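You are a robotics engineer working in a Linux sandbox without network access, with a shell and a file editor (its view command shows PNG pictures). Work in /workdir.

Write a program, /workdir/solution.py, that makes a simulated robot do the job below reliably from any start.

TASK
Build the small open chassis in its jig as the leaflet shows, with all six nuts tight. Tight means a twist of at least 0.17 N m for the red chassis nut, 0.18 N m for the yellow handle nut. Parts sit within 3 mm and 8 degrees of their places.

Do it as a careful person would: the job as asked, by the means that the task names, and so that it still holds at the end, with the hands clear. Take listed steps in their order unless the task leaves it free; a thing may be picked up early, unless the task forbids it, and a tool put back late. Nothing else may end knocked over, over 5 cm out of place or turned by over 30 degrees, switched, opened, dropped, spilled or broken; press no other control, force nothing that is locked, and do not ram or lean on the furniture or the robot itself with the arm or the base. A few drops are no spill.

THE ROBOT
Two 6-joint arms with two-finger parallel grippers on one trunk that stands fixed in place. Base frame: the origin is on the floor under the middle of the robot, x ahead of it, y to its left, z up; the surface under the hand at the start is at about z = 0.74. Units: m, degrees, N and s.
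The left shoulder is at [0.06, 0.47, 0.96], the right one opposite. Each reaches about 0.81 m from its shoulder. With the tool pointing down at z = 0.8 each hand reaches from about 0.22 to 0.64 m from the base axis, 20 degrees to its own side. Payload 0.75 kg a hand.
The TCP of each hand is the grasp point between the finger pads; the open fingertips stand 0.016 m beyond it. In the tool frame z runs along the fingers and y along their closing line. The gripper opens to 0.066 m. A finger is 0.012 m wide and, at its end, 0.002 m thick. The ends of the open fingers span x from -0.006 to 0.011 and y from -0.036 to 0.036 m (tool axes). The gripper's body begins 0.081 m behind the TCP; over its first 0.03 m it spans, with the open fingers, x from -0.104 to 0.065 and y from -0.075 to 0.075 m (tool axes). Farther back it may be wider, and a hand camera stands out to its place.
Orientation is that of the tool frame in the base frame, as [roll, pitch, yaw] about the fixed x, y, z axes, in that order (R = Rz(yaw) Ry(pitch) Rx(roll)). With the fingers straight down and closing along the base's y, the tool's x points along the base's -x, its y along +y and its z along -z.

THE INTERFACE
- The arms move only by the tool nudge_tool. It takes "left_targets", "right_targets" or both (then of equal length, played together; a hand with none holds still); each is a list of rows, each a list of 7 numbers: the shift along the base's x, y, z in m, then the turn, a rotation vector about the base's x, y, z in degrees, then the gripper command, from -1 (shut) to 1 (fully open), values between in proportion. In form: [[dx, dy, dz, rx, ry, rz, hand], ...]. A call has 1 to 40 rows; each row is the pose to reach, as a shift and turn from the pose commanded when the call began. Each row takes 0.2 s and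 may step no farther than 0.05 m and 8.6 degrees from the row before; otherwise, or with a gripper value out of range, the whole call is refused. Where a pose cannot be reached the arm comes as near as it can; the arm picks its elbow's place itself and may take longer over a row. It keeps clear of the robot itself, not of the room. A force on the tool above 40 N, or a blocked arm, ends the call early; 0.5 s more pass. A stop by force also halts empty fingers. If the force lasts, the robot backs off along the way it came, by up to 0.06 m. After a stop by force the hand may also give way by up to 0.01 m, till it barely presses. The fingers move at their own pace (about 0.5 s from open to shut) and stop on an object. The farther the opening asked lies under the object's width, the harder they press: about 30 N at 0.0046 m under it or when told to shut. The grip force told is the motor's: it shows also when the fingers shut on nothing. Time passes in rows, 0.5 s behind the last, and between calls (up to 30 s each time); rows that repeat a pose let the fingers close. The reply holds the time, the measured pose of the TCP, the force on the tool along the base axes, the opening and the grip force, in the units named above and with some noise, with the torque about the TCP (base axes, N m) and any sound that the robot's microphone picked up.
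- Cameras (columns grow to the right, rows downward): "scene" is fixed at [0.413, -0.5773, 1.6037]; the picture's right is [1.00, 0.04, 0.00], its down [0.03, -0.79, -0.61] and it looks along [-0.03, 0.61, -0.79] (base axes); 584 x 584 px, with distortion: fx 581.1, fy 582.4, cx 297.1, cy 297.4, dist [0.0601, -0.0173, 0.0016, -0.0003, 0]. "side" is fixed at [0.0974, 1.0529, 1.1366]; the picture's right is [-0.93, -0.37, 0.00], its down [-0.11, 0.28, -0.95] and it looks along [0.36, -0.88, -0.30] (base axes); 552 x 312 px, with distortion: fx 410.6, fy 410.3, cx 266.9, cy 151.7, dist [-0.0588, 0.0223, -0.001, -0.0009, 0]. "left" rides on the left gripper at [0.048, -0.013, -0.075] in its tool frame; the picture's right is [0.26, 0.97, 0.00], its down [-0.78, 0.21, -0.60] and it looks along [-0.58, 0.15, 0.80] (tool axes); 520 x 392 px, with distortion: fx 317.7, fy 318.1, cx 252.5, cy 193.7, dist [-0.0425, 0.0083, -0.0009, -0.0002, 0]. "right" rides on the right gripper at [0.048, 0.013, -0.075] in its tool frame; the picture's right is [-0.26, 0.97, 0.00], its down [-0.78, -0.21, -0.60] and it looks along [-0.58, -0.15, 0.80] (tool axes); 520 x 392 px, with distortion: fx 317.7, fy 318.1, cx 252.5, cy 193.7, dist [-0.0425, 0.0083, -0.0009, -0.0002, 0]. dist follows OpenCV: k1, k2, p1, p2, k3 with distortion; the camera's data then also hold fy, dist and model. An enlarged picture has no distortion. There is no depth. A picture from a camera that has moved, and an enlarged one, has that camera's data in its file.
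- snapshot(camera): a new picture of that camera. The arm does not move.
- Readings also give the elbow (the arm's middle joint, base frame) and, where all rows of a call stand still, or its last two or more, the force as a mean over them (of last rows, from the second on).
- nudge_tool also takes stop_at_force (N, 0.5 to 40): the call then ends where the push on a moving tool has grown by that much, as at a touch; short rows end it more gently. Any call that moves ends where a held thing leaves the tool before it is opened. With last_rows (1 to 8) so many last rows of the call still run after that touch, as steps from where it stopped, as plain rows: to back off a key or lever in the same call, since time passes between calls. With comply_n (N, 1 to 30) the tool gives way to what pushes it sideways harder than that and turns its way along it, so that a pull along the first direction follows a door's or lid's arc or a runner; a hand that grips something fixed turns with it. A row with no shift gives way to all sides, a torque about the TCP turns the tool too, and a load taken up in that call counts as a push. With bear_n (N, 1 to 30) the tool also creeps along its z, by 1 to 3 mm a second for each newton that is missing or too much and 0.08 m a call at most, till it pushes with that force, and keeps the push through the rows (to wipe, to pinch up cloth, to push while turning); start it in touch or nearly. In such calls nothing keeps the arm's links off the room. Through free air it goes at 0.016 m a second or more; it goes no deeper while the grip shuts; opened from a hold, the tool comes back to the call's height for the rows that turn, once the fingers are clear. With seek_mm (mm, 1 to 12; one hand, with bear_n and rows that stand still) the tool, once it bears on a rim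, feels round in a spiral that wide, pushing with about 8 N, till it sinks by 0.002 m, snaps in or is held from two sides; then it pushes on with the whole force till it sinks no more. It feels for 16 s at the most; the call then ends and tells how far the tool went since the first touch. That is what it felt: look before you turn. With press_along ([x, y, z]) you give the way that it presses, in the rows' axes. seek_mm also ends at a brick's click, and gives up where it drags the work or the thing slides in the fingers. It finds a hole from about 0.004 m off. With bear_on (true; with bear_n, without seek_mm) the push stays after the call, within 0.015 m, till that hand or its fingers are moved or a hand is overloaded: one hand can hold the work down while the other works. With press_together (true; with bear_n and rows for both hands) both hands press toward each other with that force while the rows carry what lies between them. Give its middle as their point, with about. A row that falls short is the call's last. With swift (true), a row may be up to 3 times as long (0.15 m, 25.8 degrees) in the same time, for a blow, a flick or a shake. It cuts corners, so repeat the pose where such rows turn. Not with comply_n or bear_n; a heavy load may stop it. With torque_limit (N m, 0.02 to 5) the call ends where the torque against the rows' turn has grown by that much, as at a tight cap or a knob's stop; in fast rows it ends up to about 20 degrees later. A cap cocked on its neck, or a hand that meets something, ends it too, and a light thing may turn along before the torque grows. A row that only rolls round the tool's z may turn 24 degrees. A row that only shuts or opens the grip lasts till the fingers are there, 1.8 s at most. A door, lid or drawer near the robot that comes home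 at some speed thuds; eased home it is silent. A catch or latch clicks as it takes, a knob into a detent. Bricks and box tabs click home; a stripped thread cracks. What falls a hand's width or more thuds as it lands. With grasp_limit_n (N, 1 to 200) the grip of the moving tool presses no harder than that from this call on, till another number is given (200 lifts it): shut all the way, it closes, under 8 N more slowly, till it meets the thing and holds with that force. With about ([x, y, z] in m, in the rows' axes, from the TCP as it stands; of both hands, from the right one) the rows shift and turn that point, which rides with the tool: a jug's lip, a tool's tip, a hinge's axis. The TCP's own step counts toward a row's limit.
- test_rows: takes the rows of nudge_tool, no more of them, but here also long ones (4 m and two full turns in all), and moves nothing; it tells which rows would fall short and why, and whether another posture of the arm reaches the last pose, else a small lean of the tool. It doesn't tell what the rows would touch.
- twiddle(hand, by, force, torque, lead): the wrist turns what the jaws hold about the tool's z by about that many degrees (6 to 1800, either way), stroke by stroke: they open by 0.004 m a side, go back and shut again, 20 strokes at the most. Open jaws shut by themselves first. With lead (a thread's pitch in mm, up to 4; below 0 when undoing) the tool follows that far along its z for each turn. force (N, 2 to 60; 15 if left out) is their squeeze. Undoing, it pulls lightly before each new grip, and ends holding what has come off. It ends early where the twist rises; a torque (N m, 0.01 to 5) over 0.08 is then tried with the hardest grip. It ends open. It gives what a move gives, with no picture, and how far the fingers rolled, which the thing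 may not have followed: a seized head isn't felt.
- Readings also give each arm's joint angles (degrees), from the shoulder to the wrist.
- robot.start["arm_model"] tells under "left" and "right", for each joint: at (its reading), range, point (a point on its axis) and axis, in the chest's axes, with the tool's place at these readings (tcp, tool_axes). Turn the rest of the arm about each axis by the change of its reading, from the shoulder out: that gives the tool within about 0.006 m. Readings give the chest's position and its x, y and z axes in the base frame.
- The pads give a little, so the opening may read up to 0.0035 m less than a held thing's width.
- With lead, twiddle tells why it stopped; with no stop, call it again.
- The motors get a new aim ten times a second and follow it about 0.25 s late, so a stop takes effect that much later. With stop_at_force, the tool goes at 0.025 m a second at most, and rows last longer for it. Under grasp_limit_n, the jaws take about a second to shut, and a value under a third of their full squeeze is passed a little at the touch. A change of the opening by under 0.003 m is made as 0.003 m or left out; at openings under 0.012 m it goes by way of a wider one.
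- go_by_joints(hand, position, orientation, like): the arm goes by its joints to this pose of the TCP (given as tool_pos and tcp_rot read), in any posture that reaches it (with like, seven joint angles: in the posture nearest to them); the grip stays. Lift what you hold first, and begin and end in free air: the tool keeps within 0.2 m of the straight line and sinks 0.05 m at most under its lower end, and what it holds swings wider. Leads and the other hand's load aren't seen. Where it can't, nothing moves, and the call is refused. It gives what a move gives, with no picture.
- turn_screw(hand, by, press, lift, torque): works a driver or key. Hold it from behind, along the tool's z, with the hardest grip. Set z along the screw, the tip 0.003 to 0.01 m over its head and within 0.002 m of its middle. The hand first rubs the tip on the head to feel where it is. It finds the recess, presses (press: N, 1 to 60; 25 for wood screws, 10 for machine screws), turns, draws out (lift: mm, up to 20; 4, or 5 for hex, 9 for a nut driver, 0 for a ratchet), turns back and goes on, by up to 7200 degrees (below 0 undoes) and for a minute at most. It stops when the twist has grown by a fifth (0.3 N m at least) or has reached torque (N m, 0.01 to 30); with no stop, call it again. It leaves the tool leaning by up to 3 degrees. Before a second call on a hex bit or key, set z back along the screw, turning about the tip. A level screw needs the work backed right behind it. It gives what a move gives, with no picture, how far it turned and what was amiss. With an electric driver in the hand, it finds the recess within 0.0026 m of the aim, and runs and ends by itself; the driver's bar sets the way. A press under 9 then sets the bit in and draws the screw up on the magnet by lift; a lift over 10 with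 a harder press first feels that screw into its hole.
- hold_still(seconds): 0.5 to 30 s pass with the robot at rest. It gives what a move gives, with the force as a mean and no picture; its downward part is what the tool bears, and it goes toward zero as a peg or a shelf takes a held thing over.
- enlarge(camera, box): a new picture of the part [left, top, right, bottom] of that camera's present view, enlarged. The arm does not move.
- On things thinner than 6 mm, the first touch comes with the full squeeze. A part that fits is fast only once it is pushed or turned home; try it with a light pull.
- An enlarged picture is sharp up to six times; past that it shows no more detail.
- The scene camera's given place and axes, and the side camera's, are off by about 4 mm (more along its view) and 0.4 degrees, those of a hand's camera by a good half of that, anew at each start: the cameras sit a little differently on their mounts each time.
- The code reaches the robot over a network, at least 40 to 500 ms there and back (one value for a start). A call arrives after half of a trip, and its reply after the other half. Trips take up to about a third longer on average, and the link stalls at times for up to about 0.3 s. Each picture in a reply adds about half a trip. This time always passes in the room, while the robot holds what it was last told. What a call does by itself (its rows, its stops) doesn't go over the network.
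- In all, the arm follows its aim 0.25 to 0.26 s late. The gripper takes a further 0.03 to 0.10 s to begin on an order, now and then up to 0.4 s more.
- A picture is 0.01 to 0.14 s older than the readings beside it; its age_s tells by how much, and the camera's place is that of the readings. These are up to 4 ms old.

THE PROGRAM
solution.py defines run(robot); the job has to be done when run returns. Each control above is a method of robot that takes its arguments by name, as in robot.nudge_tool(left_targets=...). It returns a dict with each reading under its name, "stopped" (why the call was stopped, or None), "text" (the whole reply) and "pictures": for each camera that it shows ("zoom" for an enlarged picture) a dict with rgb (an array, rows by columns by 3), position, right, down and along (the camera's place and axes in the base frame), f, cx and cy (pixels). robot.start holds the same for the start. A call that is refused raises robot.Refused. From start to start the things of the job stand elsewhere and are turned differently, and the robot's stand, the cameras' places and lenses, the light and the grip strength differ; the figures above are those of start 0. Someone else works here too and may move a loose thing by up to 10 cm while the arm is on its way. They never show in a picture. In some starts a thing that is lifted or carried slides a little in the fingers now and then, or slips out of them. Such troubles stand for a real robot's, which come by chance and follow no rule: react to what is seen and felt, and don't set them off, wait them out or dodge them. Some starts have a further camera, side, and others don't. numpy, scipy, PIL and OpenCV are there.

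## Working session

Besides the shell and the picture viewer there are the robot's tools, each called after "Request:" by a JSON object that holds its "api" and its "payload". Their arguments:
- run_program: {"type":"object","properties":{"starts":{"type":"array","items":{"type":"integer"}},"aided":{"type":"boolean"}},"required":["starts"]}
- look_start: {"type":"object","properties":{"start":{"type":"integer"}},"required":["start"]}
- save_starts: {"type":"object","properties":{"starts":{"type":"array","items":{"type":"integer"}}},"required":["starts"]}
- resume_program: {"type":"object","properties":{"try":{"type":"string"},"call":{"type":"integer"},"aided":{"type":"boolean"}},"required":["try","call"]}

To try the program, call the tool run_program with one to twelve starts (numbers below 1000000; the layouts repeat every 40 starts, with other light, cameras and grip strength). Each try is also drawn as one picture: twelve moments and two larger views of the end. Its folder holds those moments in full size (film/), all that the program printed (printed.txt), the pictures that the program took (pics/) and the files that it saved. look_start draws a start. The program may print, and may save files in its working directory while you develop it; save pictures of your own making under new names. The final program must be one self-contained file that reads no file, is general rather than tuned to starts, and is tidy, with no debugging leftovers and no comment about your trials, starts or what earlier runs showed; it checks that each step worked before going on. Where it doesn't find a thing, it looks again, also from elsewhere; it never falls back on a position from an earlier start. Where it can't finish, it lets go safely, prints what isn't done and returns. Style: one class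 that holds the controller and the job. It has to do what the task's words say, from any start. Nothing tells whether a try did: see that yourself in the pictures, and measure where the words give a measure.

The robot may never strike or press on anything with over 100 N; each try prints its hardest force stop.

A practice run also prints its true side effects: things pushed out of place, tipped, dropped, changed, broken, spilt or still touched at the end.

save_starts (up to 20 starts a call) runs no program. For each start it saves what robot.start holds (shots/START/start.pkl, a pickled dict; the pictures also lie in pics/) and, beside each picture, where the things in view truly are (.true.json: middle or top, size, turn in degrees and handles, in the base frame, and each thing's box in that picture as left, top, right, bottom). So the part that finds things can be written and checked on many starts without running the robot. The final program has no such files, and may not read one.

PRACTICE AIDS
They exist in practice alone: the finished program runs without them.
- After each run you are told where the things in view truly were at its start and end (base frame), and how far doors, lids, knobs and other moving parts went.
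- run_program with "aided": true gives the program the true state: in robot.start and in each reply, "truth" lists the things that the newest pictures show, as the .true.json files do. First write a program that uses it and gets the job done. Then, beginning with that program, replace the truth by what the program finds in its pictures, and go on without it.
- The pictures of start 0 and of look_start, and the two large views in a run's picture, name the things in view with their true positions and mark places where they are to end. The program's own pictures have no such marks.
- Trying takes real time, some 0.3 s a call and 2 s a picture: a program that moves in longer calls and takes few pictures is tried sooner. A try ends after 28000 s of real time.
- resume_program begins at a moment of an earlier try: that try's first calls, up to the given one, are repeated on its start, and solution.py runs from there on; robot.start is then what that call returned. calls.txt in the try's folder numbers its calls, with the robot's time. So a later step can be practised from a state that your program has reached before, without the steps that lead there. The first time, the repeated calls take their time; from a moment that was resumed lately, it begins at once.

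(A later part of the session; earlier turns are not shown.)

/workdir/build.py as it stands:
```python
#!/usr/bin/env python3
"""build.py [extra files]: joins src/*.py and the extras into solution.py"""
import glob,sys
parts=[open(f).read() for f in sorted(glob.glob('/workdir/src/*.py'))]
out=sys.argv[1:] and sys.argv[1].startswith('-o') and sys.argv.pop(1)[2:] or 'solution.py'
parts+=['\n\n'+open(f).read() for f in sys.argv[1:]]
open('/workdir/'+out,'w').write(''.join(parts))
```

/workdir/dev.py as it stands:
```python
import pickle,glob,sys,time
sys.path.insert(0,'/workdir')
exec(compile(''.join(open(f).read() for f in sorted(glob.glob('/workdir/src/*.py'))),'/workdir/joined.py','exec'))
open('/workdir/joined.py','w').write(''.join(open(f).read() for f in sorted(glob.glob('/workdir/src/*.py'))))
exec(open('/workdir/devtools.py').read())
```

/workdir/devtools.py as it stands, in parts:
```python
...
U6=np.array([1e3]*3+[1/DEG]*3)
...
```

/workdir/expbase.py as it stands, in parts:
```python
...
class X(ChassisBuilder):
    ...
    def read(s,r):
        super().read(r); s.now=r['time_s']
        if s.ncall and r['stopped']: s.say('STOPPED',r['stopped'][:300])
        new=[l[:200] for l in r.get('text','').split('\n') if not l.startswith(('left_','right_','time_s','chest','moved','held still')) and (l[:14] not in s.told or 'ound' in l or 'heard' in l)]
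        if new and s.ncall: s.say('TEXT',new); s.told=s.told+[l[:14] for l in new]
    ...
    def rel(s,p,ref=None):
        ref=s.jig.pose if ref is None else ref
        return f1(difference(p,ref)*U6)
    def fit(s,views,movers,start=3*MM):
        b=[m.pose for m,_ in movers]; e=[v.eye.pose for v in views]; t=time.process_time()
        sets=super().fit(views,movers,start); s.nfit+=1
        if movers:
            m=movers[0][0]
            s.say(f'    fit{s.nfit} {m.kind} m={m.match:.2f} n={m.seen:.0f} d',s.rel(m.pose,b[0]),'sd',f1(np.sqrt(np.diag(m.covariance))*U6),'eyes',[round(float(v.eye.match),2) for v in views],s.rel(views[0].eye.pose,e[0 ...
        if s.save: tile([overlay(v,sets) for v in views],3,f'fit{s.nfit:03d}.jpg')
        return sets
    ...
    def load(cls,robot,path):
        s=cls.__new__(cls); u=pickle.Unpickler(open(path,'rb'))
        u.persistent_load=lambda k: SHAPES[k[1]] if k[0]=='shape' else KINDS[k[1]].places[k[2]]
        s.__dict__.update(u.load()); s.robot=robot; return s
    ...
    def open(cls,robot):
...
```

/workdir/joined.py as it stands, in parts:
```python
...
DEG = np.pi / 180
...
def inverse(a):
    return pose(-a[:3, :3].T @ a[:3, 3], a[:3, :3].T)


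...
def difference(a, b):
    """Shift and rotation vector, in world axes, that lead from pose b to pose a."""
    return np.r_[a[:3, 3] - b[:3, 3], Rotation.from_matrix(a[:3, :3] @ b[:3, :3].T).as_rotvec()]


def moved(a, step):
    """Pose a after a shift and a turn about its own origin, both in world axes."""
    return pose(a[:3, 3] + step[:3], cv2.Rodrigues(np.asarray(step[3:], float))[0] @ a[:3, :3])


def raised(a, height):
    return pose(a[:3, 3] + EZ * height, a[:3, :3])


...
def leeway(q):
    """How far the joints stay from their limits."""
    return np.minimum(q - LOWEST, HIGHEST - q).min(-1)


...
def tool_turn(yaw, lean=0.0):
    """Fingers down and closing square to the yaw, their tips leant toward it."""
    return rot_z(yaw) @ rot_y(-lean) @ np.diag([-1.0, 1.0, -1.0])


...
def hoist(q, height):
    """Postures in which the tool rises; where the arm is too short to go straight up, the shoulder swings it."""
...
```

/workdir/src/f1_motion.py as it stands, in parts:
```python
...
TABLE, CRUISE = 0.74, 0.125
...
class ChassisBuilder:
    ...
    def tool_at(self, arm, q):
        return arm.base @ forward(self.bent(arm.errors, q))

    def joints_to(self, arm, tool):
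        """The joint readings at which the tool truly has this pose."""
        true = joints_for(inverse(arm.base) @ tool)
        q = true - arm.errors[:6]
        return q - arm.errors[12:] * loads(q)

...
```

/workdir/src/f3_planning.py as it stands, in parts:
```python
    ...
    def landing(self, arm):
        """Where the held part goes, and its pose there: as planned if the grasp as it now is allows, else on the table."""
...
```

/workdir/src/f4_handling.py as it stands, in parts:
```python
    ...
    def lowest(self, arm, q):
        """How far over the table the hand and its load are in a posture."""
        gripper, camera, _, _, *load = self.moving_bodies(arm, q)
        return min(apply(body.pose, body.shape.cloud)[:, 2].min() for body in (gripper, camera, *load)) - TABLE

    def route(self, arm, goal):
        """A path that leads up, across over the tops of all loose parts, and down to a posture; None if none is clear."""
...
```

```bash
cd /workdir && cut -c1-200 runs/022_start2/log.txt | awk '$1>=176 && $1<=198' | grep -v fit; echo; cut -c1-220 runs/022_start17/log.txt | awk '$1>=325 && $1<=350'; grep -h "TEXT" runs/022_*/log.txt | cut -c1-200; grep -h "picked" runs/022_start{0,4,13,17}/log.txt | cut -c12-80 | paste - - 
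```

```text
 176   285s DUMP
 178   289s DUMP
 179   298s   travel left [-3.2 37.5 92.5 -95.1 38.8 80.8] [-0.0 -0.0 0.5 -0.2 0.1 0.3] 0.2s
 182   298s SETBACK RuntimeError('the cameras do not see the foot where it should be') < next_step:2053 next_step:1914 deliver:2034 deliver:1727 put_down:1735 measure:2020 measure:1675
 183   303s DUMP
 185   306s DUMP
 185   306s SETBACK RuntimeError('the left arm finds no clear way') < next_step:2053 next_step:1914 deliver:2034 deliver:1729 insert:1743 travel:2027 travel:1593
 186   308s DUMP
 187   309s DUMP
 188   314s   travel left [-38.1 37.4 106.3 -107.6 12.6 83.1] [-0.3 -0.7 -0.4 -0.8 -0.5 -0.0] 0.2s
 191   314s    measured foot [131.9 117.1 11.0 -121.8 105.5 -17.8] F [-3.7 3.0 12.1] gap 23.0
 198   355s SETBACK RuntimeError("the hand's camera does not see the foot") < next_step:2053 next_step:1914 deliver:2034 deliver:1727 put_down:1738 locate:1655

 328   503s     fit37 long m=0.59 n=607 d [-0.2 -0.8 0.1 -0.0 0.1 0.2] sd [0.1 0.1 0.1 0.0 0.2 0.0] eyes [0.7, 0.64, 0.68] [0.4 -0.4 -0.2 -0.1 -0.1 -0.1] 0.3s
 328   503s    measured long [-0.2 -0.8 0.1 -0.0 0.1 0.2] F [9.3 -3.5 -6.6] gap 26.1
 328   503s DELIVERED long [59.5 -0.1 22.5 -0.0 -0.0 90.2] True
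 329   506s DUMP
 329   506s PLAN long left cost 0.2 w 20.0 tip [0.0 0.0 6.0] lean 0 from [-21.7 186.0 -0.0 0.0 -0.0 178.2] to [-60.0 -0.2 22.6 0.0 -0.0 90.0]  0.0s
 331   514s   travel left [-16.2 27.7 85.4 -1.0 65.8 -11.5] [0.0 -0.2 0.2 0.1 -0.0 -0.2] 0.2s
 335   519s     fit38 long m=0.03 n=9 d [13.0 -3.1 0.0 0.0 -0.0 2.0] sd [1.6 0.5 0.0 0.0 0.0 0.4] eyes [0.03] [-0.5 -0.0 -1.0 0.0 0.1 0.0] 0.1s
 335   519s SETBACK RuntimeError("the hand's camera does not see the long rail") < next_step:2053 next_step:1922 pick:2032 pick:1708 locate:1655
 336   521s DUMP
 339   530s   travel left [-12.4 37.0 42.1 -18.7 110.7 -58.1] [0.1 -0.5 0.8 0.2 -0.6 0.2] 0.1s
 342   530s SURVEY [492.6 339.4 750.0] missing {} 24s
 342   530s     carrier[-44.2 -451.4 -0.0 0.0] carrier[-5.4 -252.2 -0.0 0.0] handle[-87.1 -192.6 -0.0 0.0] red[114.7 -298.9 -0.0 0.0] upright[-170.5 85.2 0.0 0.0] red[-73.9 -333.0 -0.0 0.0] red[122.0 -440.0 -0.0 0.0] yel
 343   555s DUMP
 343   555s PLAN long left cost 0.5 w 20.0 tip [-15.0 0.0 6.9] lean 10 from [55.7 249.7 -0.3 0.0 -0.3 178.4] to [-60.0 -0.2 22.6 0.0 -0.0 90.0]  0.0s
 344   559s   travel left [-8.0 29.8 81.8 0.7 58.0 -4.3] [-0.0 -0.3 -0.1 -0.1 0.1 -0.0] 0.1s
 348   564s     fit39 long m=0.71 n=199 d [0.0 -0.7 0.0 -0.0 -0.0 -0.0] sd [1.2 1.2 0.0 0.0 0.0 0.2] eyes [0.71] [0.1 -0.3 0.4 -0.1 0.3 -0.0] 0.1s
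 350   568s     settle 1 0.42 [1.7 0.1 4.2 -0.5 -0.3 -0.1]
   5    11s TEXT ["left joints allow a turn about the tool's z of: [170.0, -170.0]"]
   6    20s TEXT ["right joints allow a turn about the tool's z of: [160.0, -180.0]"]
   5     9s TEXT ["left joints allow a turn about the tool's z of: [170.0, -170.0]"]
   6    17s TEXT ["right joints allow a turn about the tool's z of: [170.0, -170.0]"]
 181   264s TEXT ['left hand out of reach, approached as far as the arm can: row 2 (row 2: joint 2 at its end (1 is at the shoulder); short by 0.007 m and 0.0 degrees)']
   5    10s TEXT ["left joints allow a turn about the tool's z of: [170.0, -170.0]"]
   6    16s TEXT ["right joints allow a turn about the tool's z of: [170.0, -170.0]"]
   5     7s TEXT ["left joints allow a turn about the tool's z of: [170.0, -170.0]"]
   6    16s TEXT ["right joints allow a turn about the tool's z of: [160.0, -180.0]"]
   5    11s TEXT ["left joints allow a turn about the tool's z of: [170.0, -170.0]"]
   7    21s TEXT ["right joints allow a turn about the tool's z of: [170.0, -170.0]"]
   5    12s TEXT ["left joints allow a turn about the tool's z of: [170.0, -170.0]"]
   7    19s TEXT ["right joints allow a turn about the tool's z of: [170.0, -170.0]"]
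 247   434s TEXT ["left hand out of reach, approached as far as the arm can: row 4 (row 4: the arm would meet the robot's body; short by 0.003 m and 0.0 degrees)"]
  picked gap 22.8 sq 29.8 tips in part [-0.1 0.7 9.6]	  picked gap 22.8 sq 30.0 tips in part [0.0 -0.0 8.9]
  picked gap 22.8 sq 30.2 tips in part [-0.4 0.0 7.1]	  picked gap 4.2 sq 30.1 tips in part [0.4 -1.7 28.3]
  picked gap 19.4 sq 29.7 tips in part [1.6 0.0 7.5]	  picked gap 19.4 sq 30.8 tips in part [-0.7 -0.0 6.8]
  picked gap 19.4 sq 30.1 tips in part [-18.2 -0.0 9.1]	  picked gap 19.4 sq 30.2 tips in part [20.2 -0.0 7.8]
  picked gap 23.1 sq 20.2 tips in part [-0.3 -0.0 8.1]	  picked gap 23.1 sq 20.2 tips in part [-0.8 -0.0 9.4]
  picked gap 23.1 sq 19.9 tips in part [-0.1 0.0 8.2]	  picked gap 23.1 sq 20.1 tips in part [0.2 -2.8 12.5]
  picked gap 19.5 sq 19.8 tips in part [-16.1 0.3 9.2]	  picked gap 19.5 sq 19.8 tips in part [0.4 0.2 8.6]
  picked gap 19.5 sq 19.5 tips in part [18.3 -0.2 10.1]	  picked gap 19.5 sq 19.5 tips in part [-18.7 0.0 9.3]
  picked gap 19.5 sq 20.2 tips in part [-19.2 0.1 9.2]	  picked gap 4.2 sq 31.2 tips in part [0.6 1.1 27.6]
  picked gap 23.0 sq 31.0 tips in part [-0.0 1.9 8.4]	  picked gap 4.2 sq 30.9 tips in part [1.5 0.8 28.0]
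  picked gap 23.0 sq 31.1 tips in part [0.7 0.0 8.8]	  picked gap 4.2 sq 31.0 tips in part [0.4 0.4 27.8]
  picked gap 19.6 sq 30.8 tips in part [-74.9 -0.1 11.9]	  picked gap 19.3 sq 31.0 tips in part [17.0 -0.1 10.6]
  picked gap 19.3 sq 30.6 tips in part [-18.3 -0.1 8.1]	  picked gap 19.3 sq 30.7 tips in part [-18.9 -0.1 7.0]
  picked gap 19.3 sq 31.4 tips in part [18.5 0.1 8.1]	  picked gap 4.3 sq 33.1 tips in part [0.2 0.4 28.1]
  picked gap 23.0 sq 33.4 tips in part [-0.0 -1.8 10.2]	  picked gap 23.0 sq 33.3 tips in part [-0.0 -0.1 8.5]
  picked gap 4.3 sq 32.8 tips in part [-0.2 0.2 27.5]	  picked gap 23.0 sq 33.3 tips in part [-0.1 -0.0 7.4]
  picked gap 19.1 sq 33.2 tips in part [15.5 -0.0 7.1]	  picked gap 19.1 sq 33.0 tips in part [15.4 0.1 6.8]
  picked gap 19.1 sq 32.8 tips in part [-9.8 0.0 8.5]	  picked gap 19.1 sq 32.5 tips in part [19.6 0.0 5.9]
```

```bash
cd /workdir && cat > dbg.py <<'E'
from dev import *
exec(open('/workdir/expbase.py').read())
def log(*a): print(*a)
def state(d,call): return X.load(Record(),glob.glob(f'runs/{d}/state_{call}_*')[0])
E
cat > q1.py <<'E'
from dbg import *
for d,c in (('022_start2',187),('022_start2',185),('022_start12',210)):
    s=state(d,c); a=s.arms['left']; print(d,c,a.q/DEG,'tries',a.carry.tries,'base',difference(a.base,moved(a.shoulder,a.errors[6:12]))*U6)
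    pl,goal=s.landing(a); print(pl is None,s.rel(goal)); T=raised(goal,.015)@inverse(a.grasp); q=s.joints_to(a,T); print(q/DEG,difference(s.tool_at(a,q),T)*U6)
    print(s.lowest(a,a.q),s.lowest(a,q)); 
    for qq in (a.q,q):
        h=hoist(qq,max(CRUISE-s.lowest(a,qq),0)); print(h[-1]/DEG,s.lowest(a,h[-1]),leeway(h[-1])/DEG)
    print(s.route(a,q) is None)
E
OMP_NUM_THREADS=1 python3 q1.py; grep -l "robot's body" runs/022*/log.txt; grep -B6 -A6 "robot's body" runs/022*/log.txt | cut -c1-200
```

```text
022_start2 187 [ -3.23  33.93  92.07 -89.32  38.72  73.69] tries 3 base [0. 0. 0. 0. 0. 0.]
True [-170.0 -39.9 0.0 0.0 0.0 -0.0]
[ -38.09   37.45  106.27 -107.59   12.6    83.09] [ 97.01 197.87 -34.45 -16.81  19.71  65.51]
0.12229461007338793 -0.0099415096978559
[ -3.23  33.63  92.   -88.86  38.72  73.09] 0.12494015218961818 26.722492614083734
[ -38.09   23.41  106.27 -107.59   12.6    83.09] 0.12157078442492275 0.6045743825715809
False
022_start2 185 [ -3.23  33.94  92.07 -89.32  38.71  73.69] tries 2 base [-3.14  1.25 -0.36  0.19  0.02  0.04]
False [60.1 90.0 8.3 0.0 -0.0 90.0]
[-53.3   32.95 113.21 112.77  -1.42 -80.26] [-246.64  -60.15  -52.09   15.76  -12.96  -78.76]
0.12107541208977546 -0.023469816202437155
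[ -3.23  33.5   91.97 -88.65  38.72  72.83] 0.12491324828746364 26.724082252475366
[-53.3   16.26 113.21 112.77  -1.42 -80.26] 0.11984523124042534 -13.417600427128823
True
022_start12 210 [-44.18  50.99  40.4   10.32  58.12 -19.91] tries 1 base [-82.03 101.74 -87.91  -0.56  -1.13   0.19]
True [-169.0 300.6 0.0 -0.0 0.0 -67.5]
[-164.35    7.16   33.13   84.43  179.58   17.74] [-233.58  175.46  301.47   -9.03  -43.07   78.89]
0.12395966969917394 0.4499696688371564
[-44.18  50.98  40.22  10.3   58.31 -19.87] 0.12512007300967154 18.015642155979762
[-164.35    7.16   33.13   84.43  179.58   17.74] 0.4499696688371564 -58.57586279586709
True
runs/022_start4/log.txt
runs/022_start4/log.txt- 236   405s DUMP
runs/022_start4/log.txt- 236   405s PLAN foot left cost 0.5 w 24.0 tip [0.0 0.0 7.5] lean 0 from [-183.3 156.4 0.0 0.0 -0.0 -5.2] to [-59.9 90.1 8.2 0.0 0.0 0.0]  0.0s
runs/022_start4/log.txt- 237   414s   travel right [-30.0 -35.0 125.0 0.0 80.0 0.0] [0.6 -0.2 0.3 -0.4 -0.2 0.6] 0.2s
runs/022_start4/log.txt- 240   425s   travel left [-61.3 11.3 112.1 2.6 55.7 29.4] [-0.1 0.1 -0.0 0.2 0.0 -0.2] 0.2s
runs/022_start4/log.txt- 244   429s     fit26 foot m=0.72 n=158 d [0.0 -1.0 -0.0 0.0 0.0 -0.4] sd [1.0 1.2 0.0 0.0 0.0 0.5] eyes [0.71] [0.0 -0.1 -0.7 0.0 0.0 -0.0] 0.1s
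runs/022_start4/log.txt- 246   432s     settle 1 0.43 [1.5 -3.2 5.9 -0.6 -0.7 0.1]
runs/022_start4/log.txt: 247   434s TEXT ["left hand out of reach, approached as far as the arm can: row 4 (row 4: the arm would meet the robot's body; short by 0.003 m and 0.0 degrees)"]
runs/022_start4/log.txt- 249   438s  picked gap 23.1 sq 20.1 tips in part [0.2 -2.8 12.5]
runs/022_start4/log.txt- 250   439s DUMP
runs/022_start4/log.txt- 251   444s   travel left [-52.9 40.0 82.6 4.0 55.6 31.1] [-0.0 -0.6 0.1 0.2 -0.4 -0.2] 0.2s
runs/022_start4/log.txt- 254   444s     fit27 foot m=0.71 n=269 d [0.3 0.2 0.3 -0.2 0.2 0.3] sd [0.1 0.1 0.1 0.2 0.1 0.4] eyes [0.66, 0.74, 0.74] [0.3 0.4 -0.2 -0.1 0.1 -0.0] 0.2s
runs/022_start4/log.txt- 254   444s    measured foot [2.1 -1.7 20.6 -0.8 -0.5 0.4] F [1.1 -2.0 4.0] gap 23.1
runs/022_start4/log.txt- 256   448s     settle 2 0.43 [1.3 -2.0 6.2 -0.6 -0.3 0.5]
```

View /workdir/runs/022_start4/film.png

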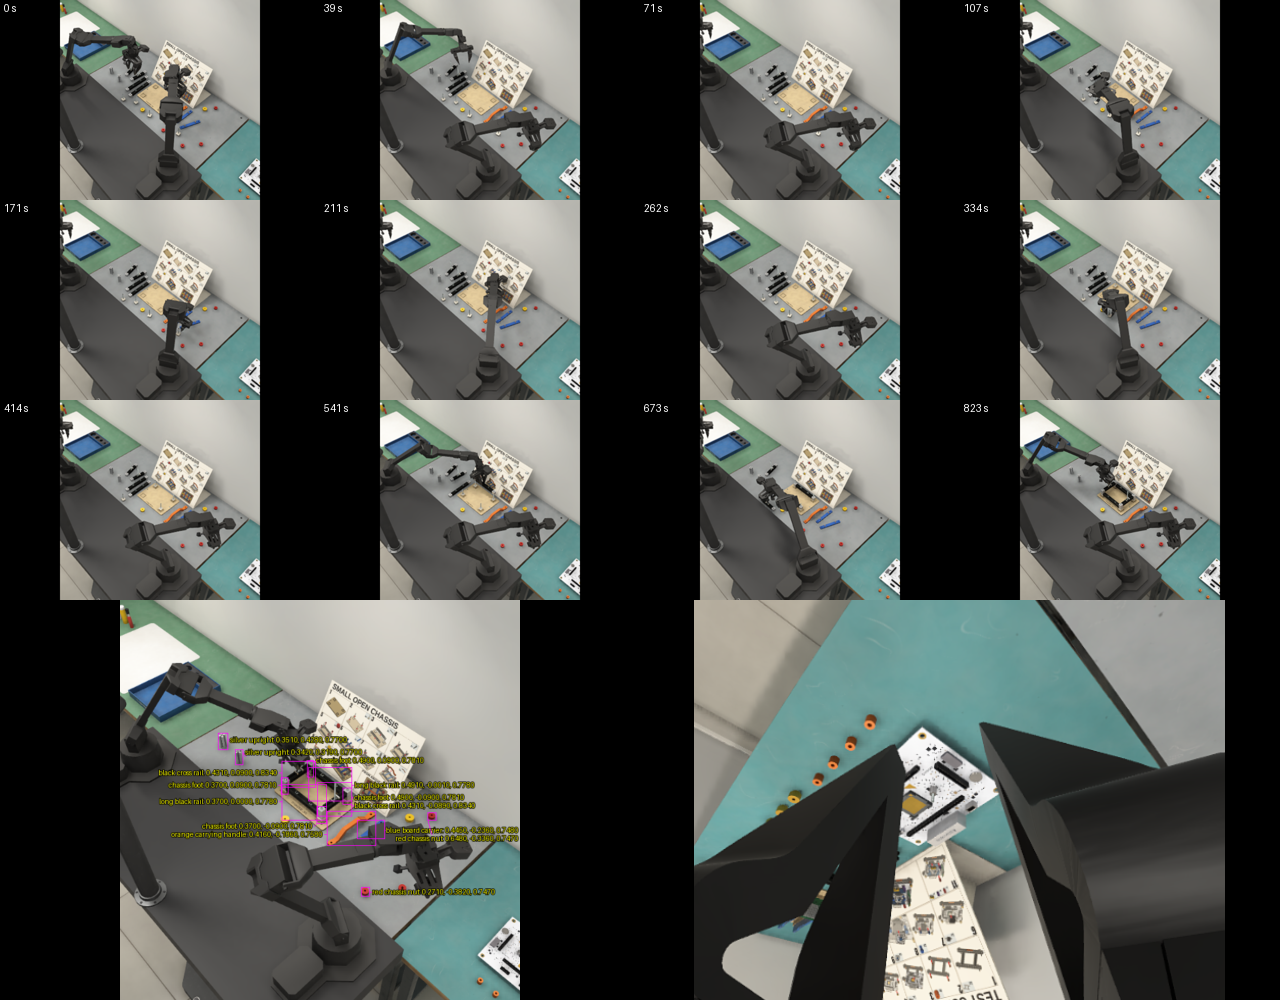

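```bash
cd /workdir && cat > e11.py <<'E'
def run(robot):
    st=robot.start; p0=np.array(st['left_tool_pos']); R0=Rotation.from_euler('xyz',st['left_tcp_rot'],degrees=True).as_matrix()
    for y,z,yaw,lean in [(.15,z,yaw,0) for z in (.756,.79,.82,.86,.9,.94) for yaw in (0,-45,-90,-135,-175)]+[(y,.756,yaw,0) for y in (0.02,.3,.45,.6) for yaw in (0,-90)]+[(.15,.756,yaw,l) for yaw in (0,-45,-90) for l in (-20,20,40)]:
        rv=Rotation.from_matrix(tool_turn(yaw*DEG,lean*DEG)@R0.T).as_rotvec()/DEG
        xs=np.arange(.40,.165,-.006)[:40]
        try: r=robot.test_rows(left_targets=[[x-p0[0],y-p0[1],z-p0[2],*rv.tolist(),1] for x in xs.tolist()]); t=r['text']
        except robot.Refused as e: t='REF '+str(e)
        log(y,z,yaw,lean,t[:330].replace('\n',' | '))
E
python3 build.py devtools.py e11.py
```

```text
(no output)
```

Request:
{"api": "run_program", "payload": {"starts": [4]}}

```text
start 4: the program ran to its end; ended at 12 s after 47 calls; force stops 0; side effects: none; picture: runs/023_start4/film.png
truly, at the start (base frame, m): chassis foot middle [0.283, -0.075, 0.773], turned -156.0 degrees; chassis foot middle [0.246, 0.155, 0.773], turned 85.0 degrees; chassis foot middle [0.291, 0.074, 0.773], turned -92.0 degrees; chassis foot middle [0.316, -0.305, 0.773], turned 10.0 degrees; long black rail middle [0.393, 0.153, 0.755], turned 2.0 degrees; black cross rail middle [0.472, 0.259, 0.791], turned -4.0 degrees; silver upright middle [0.351, 0.428, 0.77], turned -157.0 degrees; blue board carrier middle [0.445, -0.236, 0.748], turned -1.0 degrees; long black rail middle [0.413, 0.206, 0.755], turned 0.0 degrees; black cross rail middle [0.476, 0.346, 0.791], turned 15.0 degrees; silver upright middle [0.342, 0.319, 0.77], turned 49.0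 degrees; blue board carrier middle [0.424, -0.307, 0.748], turned -21.0 degrees; orange carrying handle middle [0.416, -0.186, 0.758], turned -3.0 degrees; red chassis nut middle [0.648, -0.336, 0.747], turned -38.0 degrees; red chassis nut middle [0.271, -0.382, 0.747], turned 14.0 degrees; red chassis nut middle [0.265, -0.222, 0.747], turned -153.0 degrees
truly, at the end (base frame, m): chassis foot middle [0.283, -0.075, 0.773], turned -156.0 degrees; chassis foot middle [0.246, 0.155, 0.773], turned 85.0 degrees; chassis foot middle [0.291, 0.074, 0.773], turned -92.0 degrees; chassis foot middle [0.316, -0.305, 0.773], turned 10.0 degrees; long black rail middle [0.393, 0.153, 0.755], turned 2.0 degrees; black cross rail middle [0.472, 0.259, 0.791], turned -4.0 degrees; silver upright middle [0.351, 0.428, 0.77], turned -157.0 degrees; blue board carrier middle [0.445, -0.236, 0.748], turned -1.0 degrees; long black rail middle [0.413, 0.206, 0.755], turned 0.0 degrees; black cross rail middle [0.476, 0.346, 0.791], turned 15.0 degrees; silver upright middle [0.342, 0.319, 0.77], turned 49.0 degrees; blue board carrier middle [0.424, -0.307, 0.748], turned -21.0 degrees; orange carrying handle middle [0.416, -0.186, 0.758], turned -3.0 degrees; red chassis nut middle [0.648, -0.336, 0.747], turned -38.0 degrees; red chassis nut middle [0.271, -0.382, 0.747], turned 14.0 degrees; red chassis nut middle [0.265, -0.222, 0.747], turned -153.0 degrees
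```

```bash
cd /workdir && head -3 runs/023_start4/log.txt; cut -c1-150 runs/023_start4/log.txt | tail -n +4
```

```text
0.15 0.756 0 0 left hand would fall short: row 29, 30, 31, 32, 33, 34, 35, 36, 37, 38, 39, 40 (row 29: the arm would meet the robot's body; short by 0.003 m and 0.0 degrees; no clear posture reaches the last pose from here)
0.15 0.756 -45 0 left hand would fall short: row 29, 30, 31, 32, 33, 34, 35, 36, 37, 38, 39, 40 (row 29: the arm would meet the robot's body; short by 0.008 m and 0.0 degrees; no clear posture reaches the last pose from here)
0.15 0.756 -90 0 left hand would fall short: row 29, 30, 31, 32, 33, 34, 35, 36, 37, 38, 39, 40 (row 29: the arm would meet the robot's body; short by 0.005 m and 0.0 degrees; no clear posture reaches the last pose from here)
0.15 0.756 -135 0 left hand would fall short: row 29, 30, 31, 32, 33, 34, 35, 36, 37, 38, 39, 40 (row 29: the arm would meet the robot's body; short b
0.15 0.756 -175 0 left hand would fall short: row 34, 35, 36, 37, 38, 39, 40 (row 34: the arm would meet the robot's body; short by 0.007 m and 0.0 de
0.15 0.79 0 0 left hand would fall short: row 36, 37, 38, 39, 40 (row 36: the arm would meet the robot's body; short by 0.009 m and 0.0 degrees; no cl
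0.15 0.79 -45 0 left hand would fall short: row 30, 31, 32, 33, 34, 35, 36, 37, 38, 39, 40 (row 30: the arm would meet the robot's body; short by 0.00
0.15 0.79 -90 0 left hand would fall short: row 29, 30, 31, 32, 33, 34, 35, 36, 37, 38, 39, 40 (row 29: the arm would meet the robot's body; short by 
0.15 0.79 -135 0 left hand would fall short: row 30, 31, 32, 33, 34, 35, 36, 37, 38, 39, 40 (row 30: the arm would meet the robot's body; short by 0.0
0.15 0.79 -175 0 left hand would fall short: row 35, 36, 37, 38, 39, 40 (row 35: the arm would meet the robot's body; short by 0.008 m and 0.0 degrees
0.15 0.82 0 0 left hand would fall short: row 37, 38, 39, 40 (row 37: the arm would meet the robot's body; short by 0.008 m and 0.0 degrees; no clear 
0.15 0.82 -45 0 left hand would fall short: row 32, 33, 34, 35, 36, 37, 38, 39, 40 (row 32: the arm would meet the robot's body; short by 0.004 m and 
0.15 0.82 -90 0 left hand would fall short: row 32, 33, 34, 35, 36, 37, 38, 39, 40 (row 32: the arm would meet the robot's body; short by 0.008 m and 
0.15 0.82 -135 0 left hand would fall short: row 33, 34, 35, 36, 37, 38, 39, 40 (row 33: the arm would meet the robot's body; short by 0.007 m and 0.0
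0.15 0.82 -175 0 left hand would fall short: row 37, 38, 39, 40 (row 37: the arm would meet the robot's body; short by 0.007 m and 0.0 degrees; no cle
0.15 0.86 0 0 every row is in reach
0.15 0.86 -45 0 every row is in reach
0.15 0.86 -90 0 every row is in reach
0.15 0.86 -135 0 every row is in reach
0.15 0.86 -175 0 every row is in reach
0.15 0.9 0 0 every row is in reach
0.15 0.9 -45 0 every row is in reach
0.15 0.9 -90 0 every row is in reach
0.15 0.9 -135 0 every row is in reach
0.15 0.9 -175 0 every row is in reach
0.15 0.94 0 0 every row is in reach
0.15 0.94 -45 0 every row is in reach
0.15 0.94 -90 0 every row is in reach
0.15 0.94 -135 0 every row is in reach
0.15 0.94 -175 0 every row is in reach
0.02 0.756 0 0 left hand would fall short: row 29, 30, 31, 32, 33, 34, 35, 36, 37, 38, 39, 40 (row 29: the arm would meet the robot's body; short by 0
0.02 0.756 -90 0 left hand would fall short: row 29, 30, 31, 32, 33, 34, 35, 36, 37, 38, 39, 40 (row 29: the arm would meet the robot's body; short by
0.3 0.756 0 0 left hand would fall short: row 30, 31, 32, 33, 34, 35, 36, 37, 38, 39, 40 (row 30: the arm would meet the robot's body; short by 0.009 
0.3 0.756 -90 0 left hand would fall short: row 29, 30, 31, 32, 33, 34, 35, 36, 37, 38, 39, 40 (row 29: the arm would meet the robot's body; short by 
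0.45 0.756 0 0 left hand would fall short: row 29, 30, 31, 32, 33, 34, 35, 36, 37, 38, 39, 40 (row 29: the arm would meet the robot's body; short by 0
0.45 0.756 -90 0 left hand would fall short: row 28, 29, 30, 31, 32, 33, 34, 35, 36, 37, 38, 39, 40 (row 28: the arm would meet the robot's body; shor
0.6 0.756 0 0 left hand would fall short: row 30, 31, 32, 33, 34, 35, 36, 37, 38, 39, 40 (row 30: the arm would meet the robot's body; short by 0.008 
0.6 0.756 -90 0 left hand would fall short: row 29, 30, 31, 32, 33, 34, 35, 36, 37, 38, 39, 40 (row 29: the arm would meet the robot's body; short by 
0.15 0.756 0 -20 left hand would fall short: row 37, 38, 39, 40 (row 37: the arm would meet the robot's body; short by 0.005 m and 0.0 degrees; no cle
0.15 0.756 0 20 left hand would fall short: row 24, 25, 26, 27, 28, 29, 30, 31, 32, 33, 34, 35, 36, 37, 38, 39, 40 (row 24: the arm would meet the rob
0.15 0.756 0 40 left hand would fall short: row 22, 23, 24, 25, 26, 27, 28, 29, 30, 31, 32, 33, 34, 35, 36, 37, 38, 39, 40 (row 22: the arm would meet
0.15 0.756 -45 -20 left hand would fall short: row 31, 32, 33, 34, 35, 36, 37, 38, 39, 40 (row 31: the arm would meet the robot's body; short by 0.007
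0.15 0.756 -45 20 left hand would fall short: row 25, 26, 27, 28, 29, 30, 31, 32, 33, 34, 35, 36, 37, 38, 39, 40 (row 25: the arm would meet the robot
0.15 0.756 -45 40 left hand would fall short: row 1, 2, 3, 4, 5, 6, 7, 8, 9, 10, 21, 22, 23, 24, 25, 26, 27, 28, 29, 30, 31, 32, 33, 34, 35, 36, 37, 3
0.15 0.756 -90 -20 left hand would fall short: row 27, 28, 29, 30, 31, 32, 33, 34, 35, 36, 37, 38, 39, 40 (row 27: the arm would meet the robot's body
0.15 0.756 -90 20 left hand would fall short: row 27, 28, 29, 30, 31, 32, 33, 34, 35, 36, 37, 38, 39, 40 (row 27: the arm would meet the robot's body;
0.15 0.756 -90 40 left hand would fall short: row 27, 28, 29, 30, 31, 32, 33, 34, 35, 36, 37, 38, 39, 40 (row 27: the arm would meet the robot's body;
```

```bash
cd /workdir && cat > lg.sh <<'E'
#!/bin/bash
# lg.sh run from to : compact log
awk -v a=${2:-0} -v b=${3:-99999} '$1>=a && $1<=b' runs/$1/log.txt | grep -v "DUMP\|travel\|  fit[0-9]\|TEXT.*allow a turn" | sed 's/  */ /g' | cut -c1-${4:-150}
E
chmod +x lg.sh; ./lg.sh 022_start13 280 | grep -v picked
```

```text
 281 428s measured foot [0.4 -0.9 8.5 -0.1 -0.3 0.3] F [-13.0 17.9 0.8] gap 4.2
 287 435s settle 6 0.31 [0.7 -0.8 3.8 -0.2 -0.4 0.3]
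 291 436s measured foot [-0.4 0.4 1.2 0.2 -0.2 0.1] F [-8.6 10.7 2.7] gap 4.2
 296 440s measured foot [-0.3 0.3 -0.0 -0.1 -0.1 -0.3] F [15.4 -22.1 -3.5] gap 12.3
 296 440s DELIVERED foot [-60.5 -89.6 8.2 -0.0 -0.0 89.7] True
 297 442s PLAN long left cost 6.7 w 20.0 tip [-75.0 0.0 9.2] lean 40 from [-47.9 163.1 0.0 -0.0 0.0 1.9] to [60.0 -0.2 22.6 -0.0 -0.0 90.0] 1.9s
 305 461s settle 1 0.40 [1.4 -2.3 6.6 -0.4 -0.1 -0.3]
 314 481s measured long [1.5 1.7 63.7 0.7 0.1 0.6] F [3.1 -1.2 2.6] gap 19.6
 320 488s settle 6 0.37 [1.2 -0.4 5.0 0.1 -0.1 0.0]
 323 488s measured long [0.9 -0.1 58.4 0.3 -0.1 -0.1] F [-8.6 4.3 -2.8] gap 19.6
 324 490s settle 1 0.39 [1.4 -0.5 6.7 0.2 -0.1 -0.1]
 328 492s measured long [-1.4 0.2 49.0 0.6 0.9 -0.1] F [-15.6 8.2 1.7] gap 19.6
 332 496s measured long [-1.0 1.0 0.1 -0.0 0.7 0.0] F [-5.8 3.7 6.4] gap 19.6
 337 499s measured long [-1.2 0.8 0.1 -0.0 0.3 0.0] F [1.3 -2.0 -6.1] gap 26.6
 337 499s DELIVERED long [58.5 0.6 22.6 -0.0 0.0 -89.9] True
 338 501s PLAN long left cost 1.3 w 20.0 tip [-15.0 0.0 7.3] lean 15 from [-20.5 229.2 -0.0 -0.0 0.0 2.0] to [-60.0 0.2 22.5 -0.0 -0.0 90.0] 0.0s
 346 516s settle 1 0.46 [1.6 -0.3 4.1 -0.4 -0.6 0.2]
 354 528s measured long [-0.2 0.8 65.9 0.3 0.3 0.1] F [2.2 -0.4 3.0] gap 19.3
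 358 534s settle 4 0.57 [1.2 -1.0 5.3 0.0 0.2 -0.1]
 361 534s measured long [0.8 -0.4 57.9 0.2 -0.5 -0.1] F [12.1 -11.8 -0.9] gap 19.3
 373 547s settle 12 0.27 [0.6 -0.7 3.7 -0.1 -0.2 0.1]
 377 549s measured long [-1.8 0.3 50.6 0.2 1.1 0.1] F [-0.5 -0.1 3.1] gap 19.3
 381 553s measured long [-0.4 -0.5 0.1 -0.1 0.4 0.2] F [4.0 -2.4 6.5] gap 19.3
 386 556s measured long [-0.4 -0.5 0.1 -0.0 0.1 0.2] F [2.2 -1.9 -5.9] gap 26.3
 386 556s DELIVERED long [-60.9 0.1 22.5 -0.0 -0.0 90.2] True
 387 558s PLAN cross left cost 0.5 w 20.0 tip [-20.0 0.0 6.9] lean 10 from [-64.6 297.5 0.0 -0.0 0.0 2.3] to [0.2 90.0 42.6 0.0 0.0 0.0] 0.0s
 395 573s settle 1 0.43 [3.0 -1.5 6.0 -0.6 -1.0 0.0]
 403 585s measured cross [-0.4 -0.8 44.9 -1.1 -0.4 -0.4] F [1.9 -0.9 3.0] gap 19.3
 416 599s settle 13 0.34 [1.0 -1.1 5.7 -1.0 -0.2 0.1]
 419 599s measured cross [0.5 -1.7 38.4 -1.1 -0.3 -0.1] F [5.4 -4.4 -2.6] gap 19.3
 439 621s settle 20 inf [2.4 -2.4 6.7 -0.9 -0.7 -0.1]
 443 622s measured cross [1.6 -1.8 32.4 -0.3 -0.1 -0.1] F [-5.2 4.8 4.0] gap 19.3
 447 624s measured cross [1.9 -1.6 41.6 0.2 -0.1 -0.2] F [2.5 -2.2 -6.9] gap 19.3
 448 626s settle 1 0.49 [1.0 -0.9 4.6 0.4 0.3 0.1]
 451 626s measured cross [0.6 -1.0 36.8 0.5 0.3 -0.2] F [-9.1 7.8 0.5] gap 19.3
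 461 637s settle 10 0.41 [1.5 -1.0 6.5 -0.3 -0.5 -0.0]
 464 637s measured cross [0.8 -1.5 39.2 -0.5 -0.5 -0.3] F [2.2 -1.1 -3.1] gap 19.3
 465 639s settle 1 0.19 [1.2 -1.2 6.4 -0.5 -0.5 -0.0]
 469 641s measured cross [-1.4 0.5 27.6 0.1 0.4 -0.2] F [-12.1 10.7 -0.5] gap 19.3
 473 644s measured cross [1.1 -1.4 0.4 -0.6 0.1 0.2] F [0.9 -0.6 5.2] gap 19.3
 478 648s measured cross [1.2 -1.4 0.3 -0.4 0.2 0.2] F [1.3 -1.0 -6.0] gap 26.3
 478 648s DELIVERED cross [0.9 88.5 42.6 -0.0 0.0 0.0] True
 479 650s PLAN cross left cost 0.5 w 20.0 tip [-20.0 0.0 6.9] lean 10 from [-22.0 357.0 0.0 -0.0 0.0 6.5] to [-190.0 0.5 -0.0 -0.0 -0.0 90.0] relay 0.
 487 664s settle 1 1.13 [3.4 -1.8 5.9 -0.6 -0.9 0.1]
 495 677s measured cross [-1.0 -2.2 18.7 -0.4 0.2 0.7] F [1.0 -1.2 3.2] gap 19.3
 499 683s DELIVERED cross [-191.4 0.9 -0.0 0.0 0.0 -89.8] False
 500 684s PLAN cross right cost 0.5 w 20.0 tip [-20.0 0.0 6.9] lean 10 from [-191.4 0.9 -0.0 0.0 0.0 -89.8] to [-0.2 -90.0 42.5 0.0 0.0 0.0] 0.0s
 510 710s settle 1 0.59 [1.4 2.3 5.3 0.7 -0.5 -0.3]
 518 722s measured cross [-0.9 -1.4 44.5 0.4 -0.1 0.1] F [1.2 1.8 3.7] gap 19.3
 527 732s settle 9 0.46 [1.0 0.6 4.0 0.8 -0.3 -0.2]
 530 732s measured cross [0.6 0.9 36.9 0.6 -0.4 -0.2] F [15.2 14.3 -4.1] gap 19.3
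 531 734s settle 1 0.30 [0.9 0.5 3.6 0.6 -0.3 -0.0]
 535 736s measured cross [-0.9 -0.7 28.3 -0.3 0.3 -0.0] F [-9.6 -9.0 1.6] gap 19.3
 539 738s measured cross [0.8 0.7 0.2 0.3 0.1 -0.1] F [8.2 8.2 9.2] gap 19.3
 544 743s measured cross [0.9 0.8 0.1 0.3 0.1 -0.1] F [2.9 3.1 -6.8] gap 26.3
 544 743s DELIVERED cross [0.6 -88.8 42.5 0.0 0.0 -180.0] True
 545 745s END cpu 85
```

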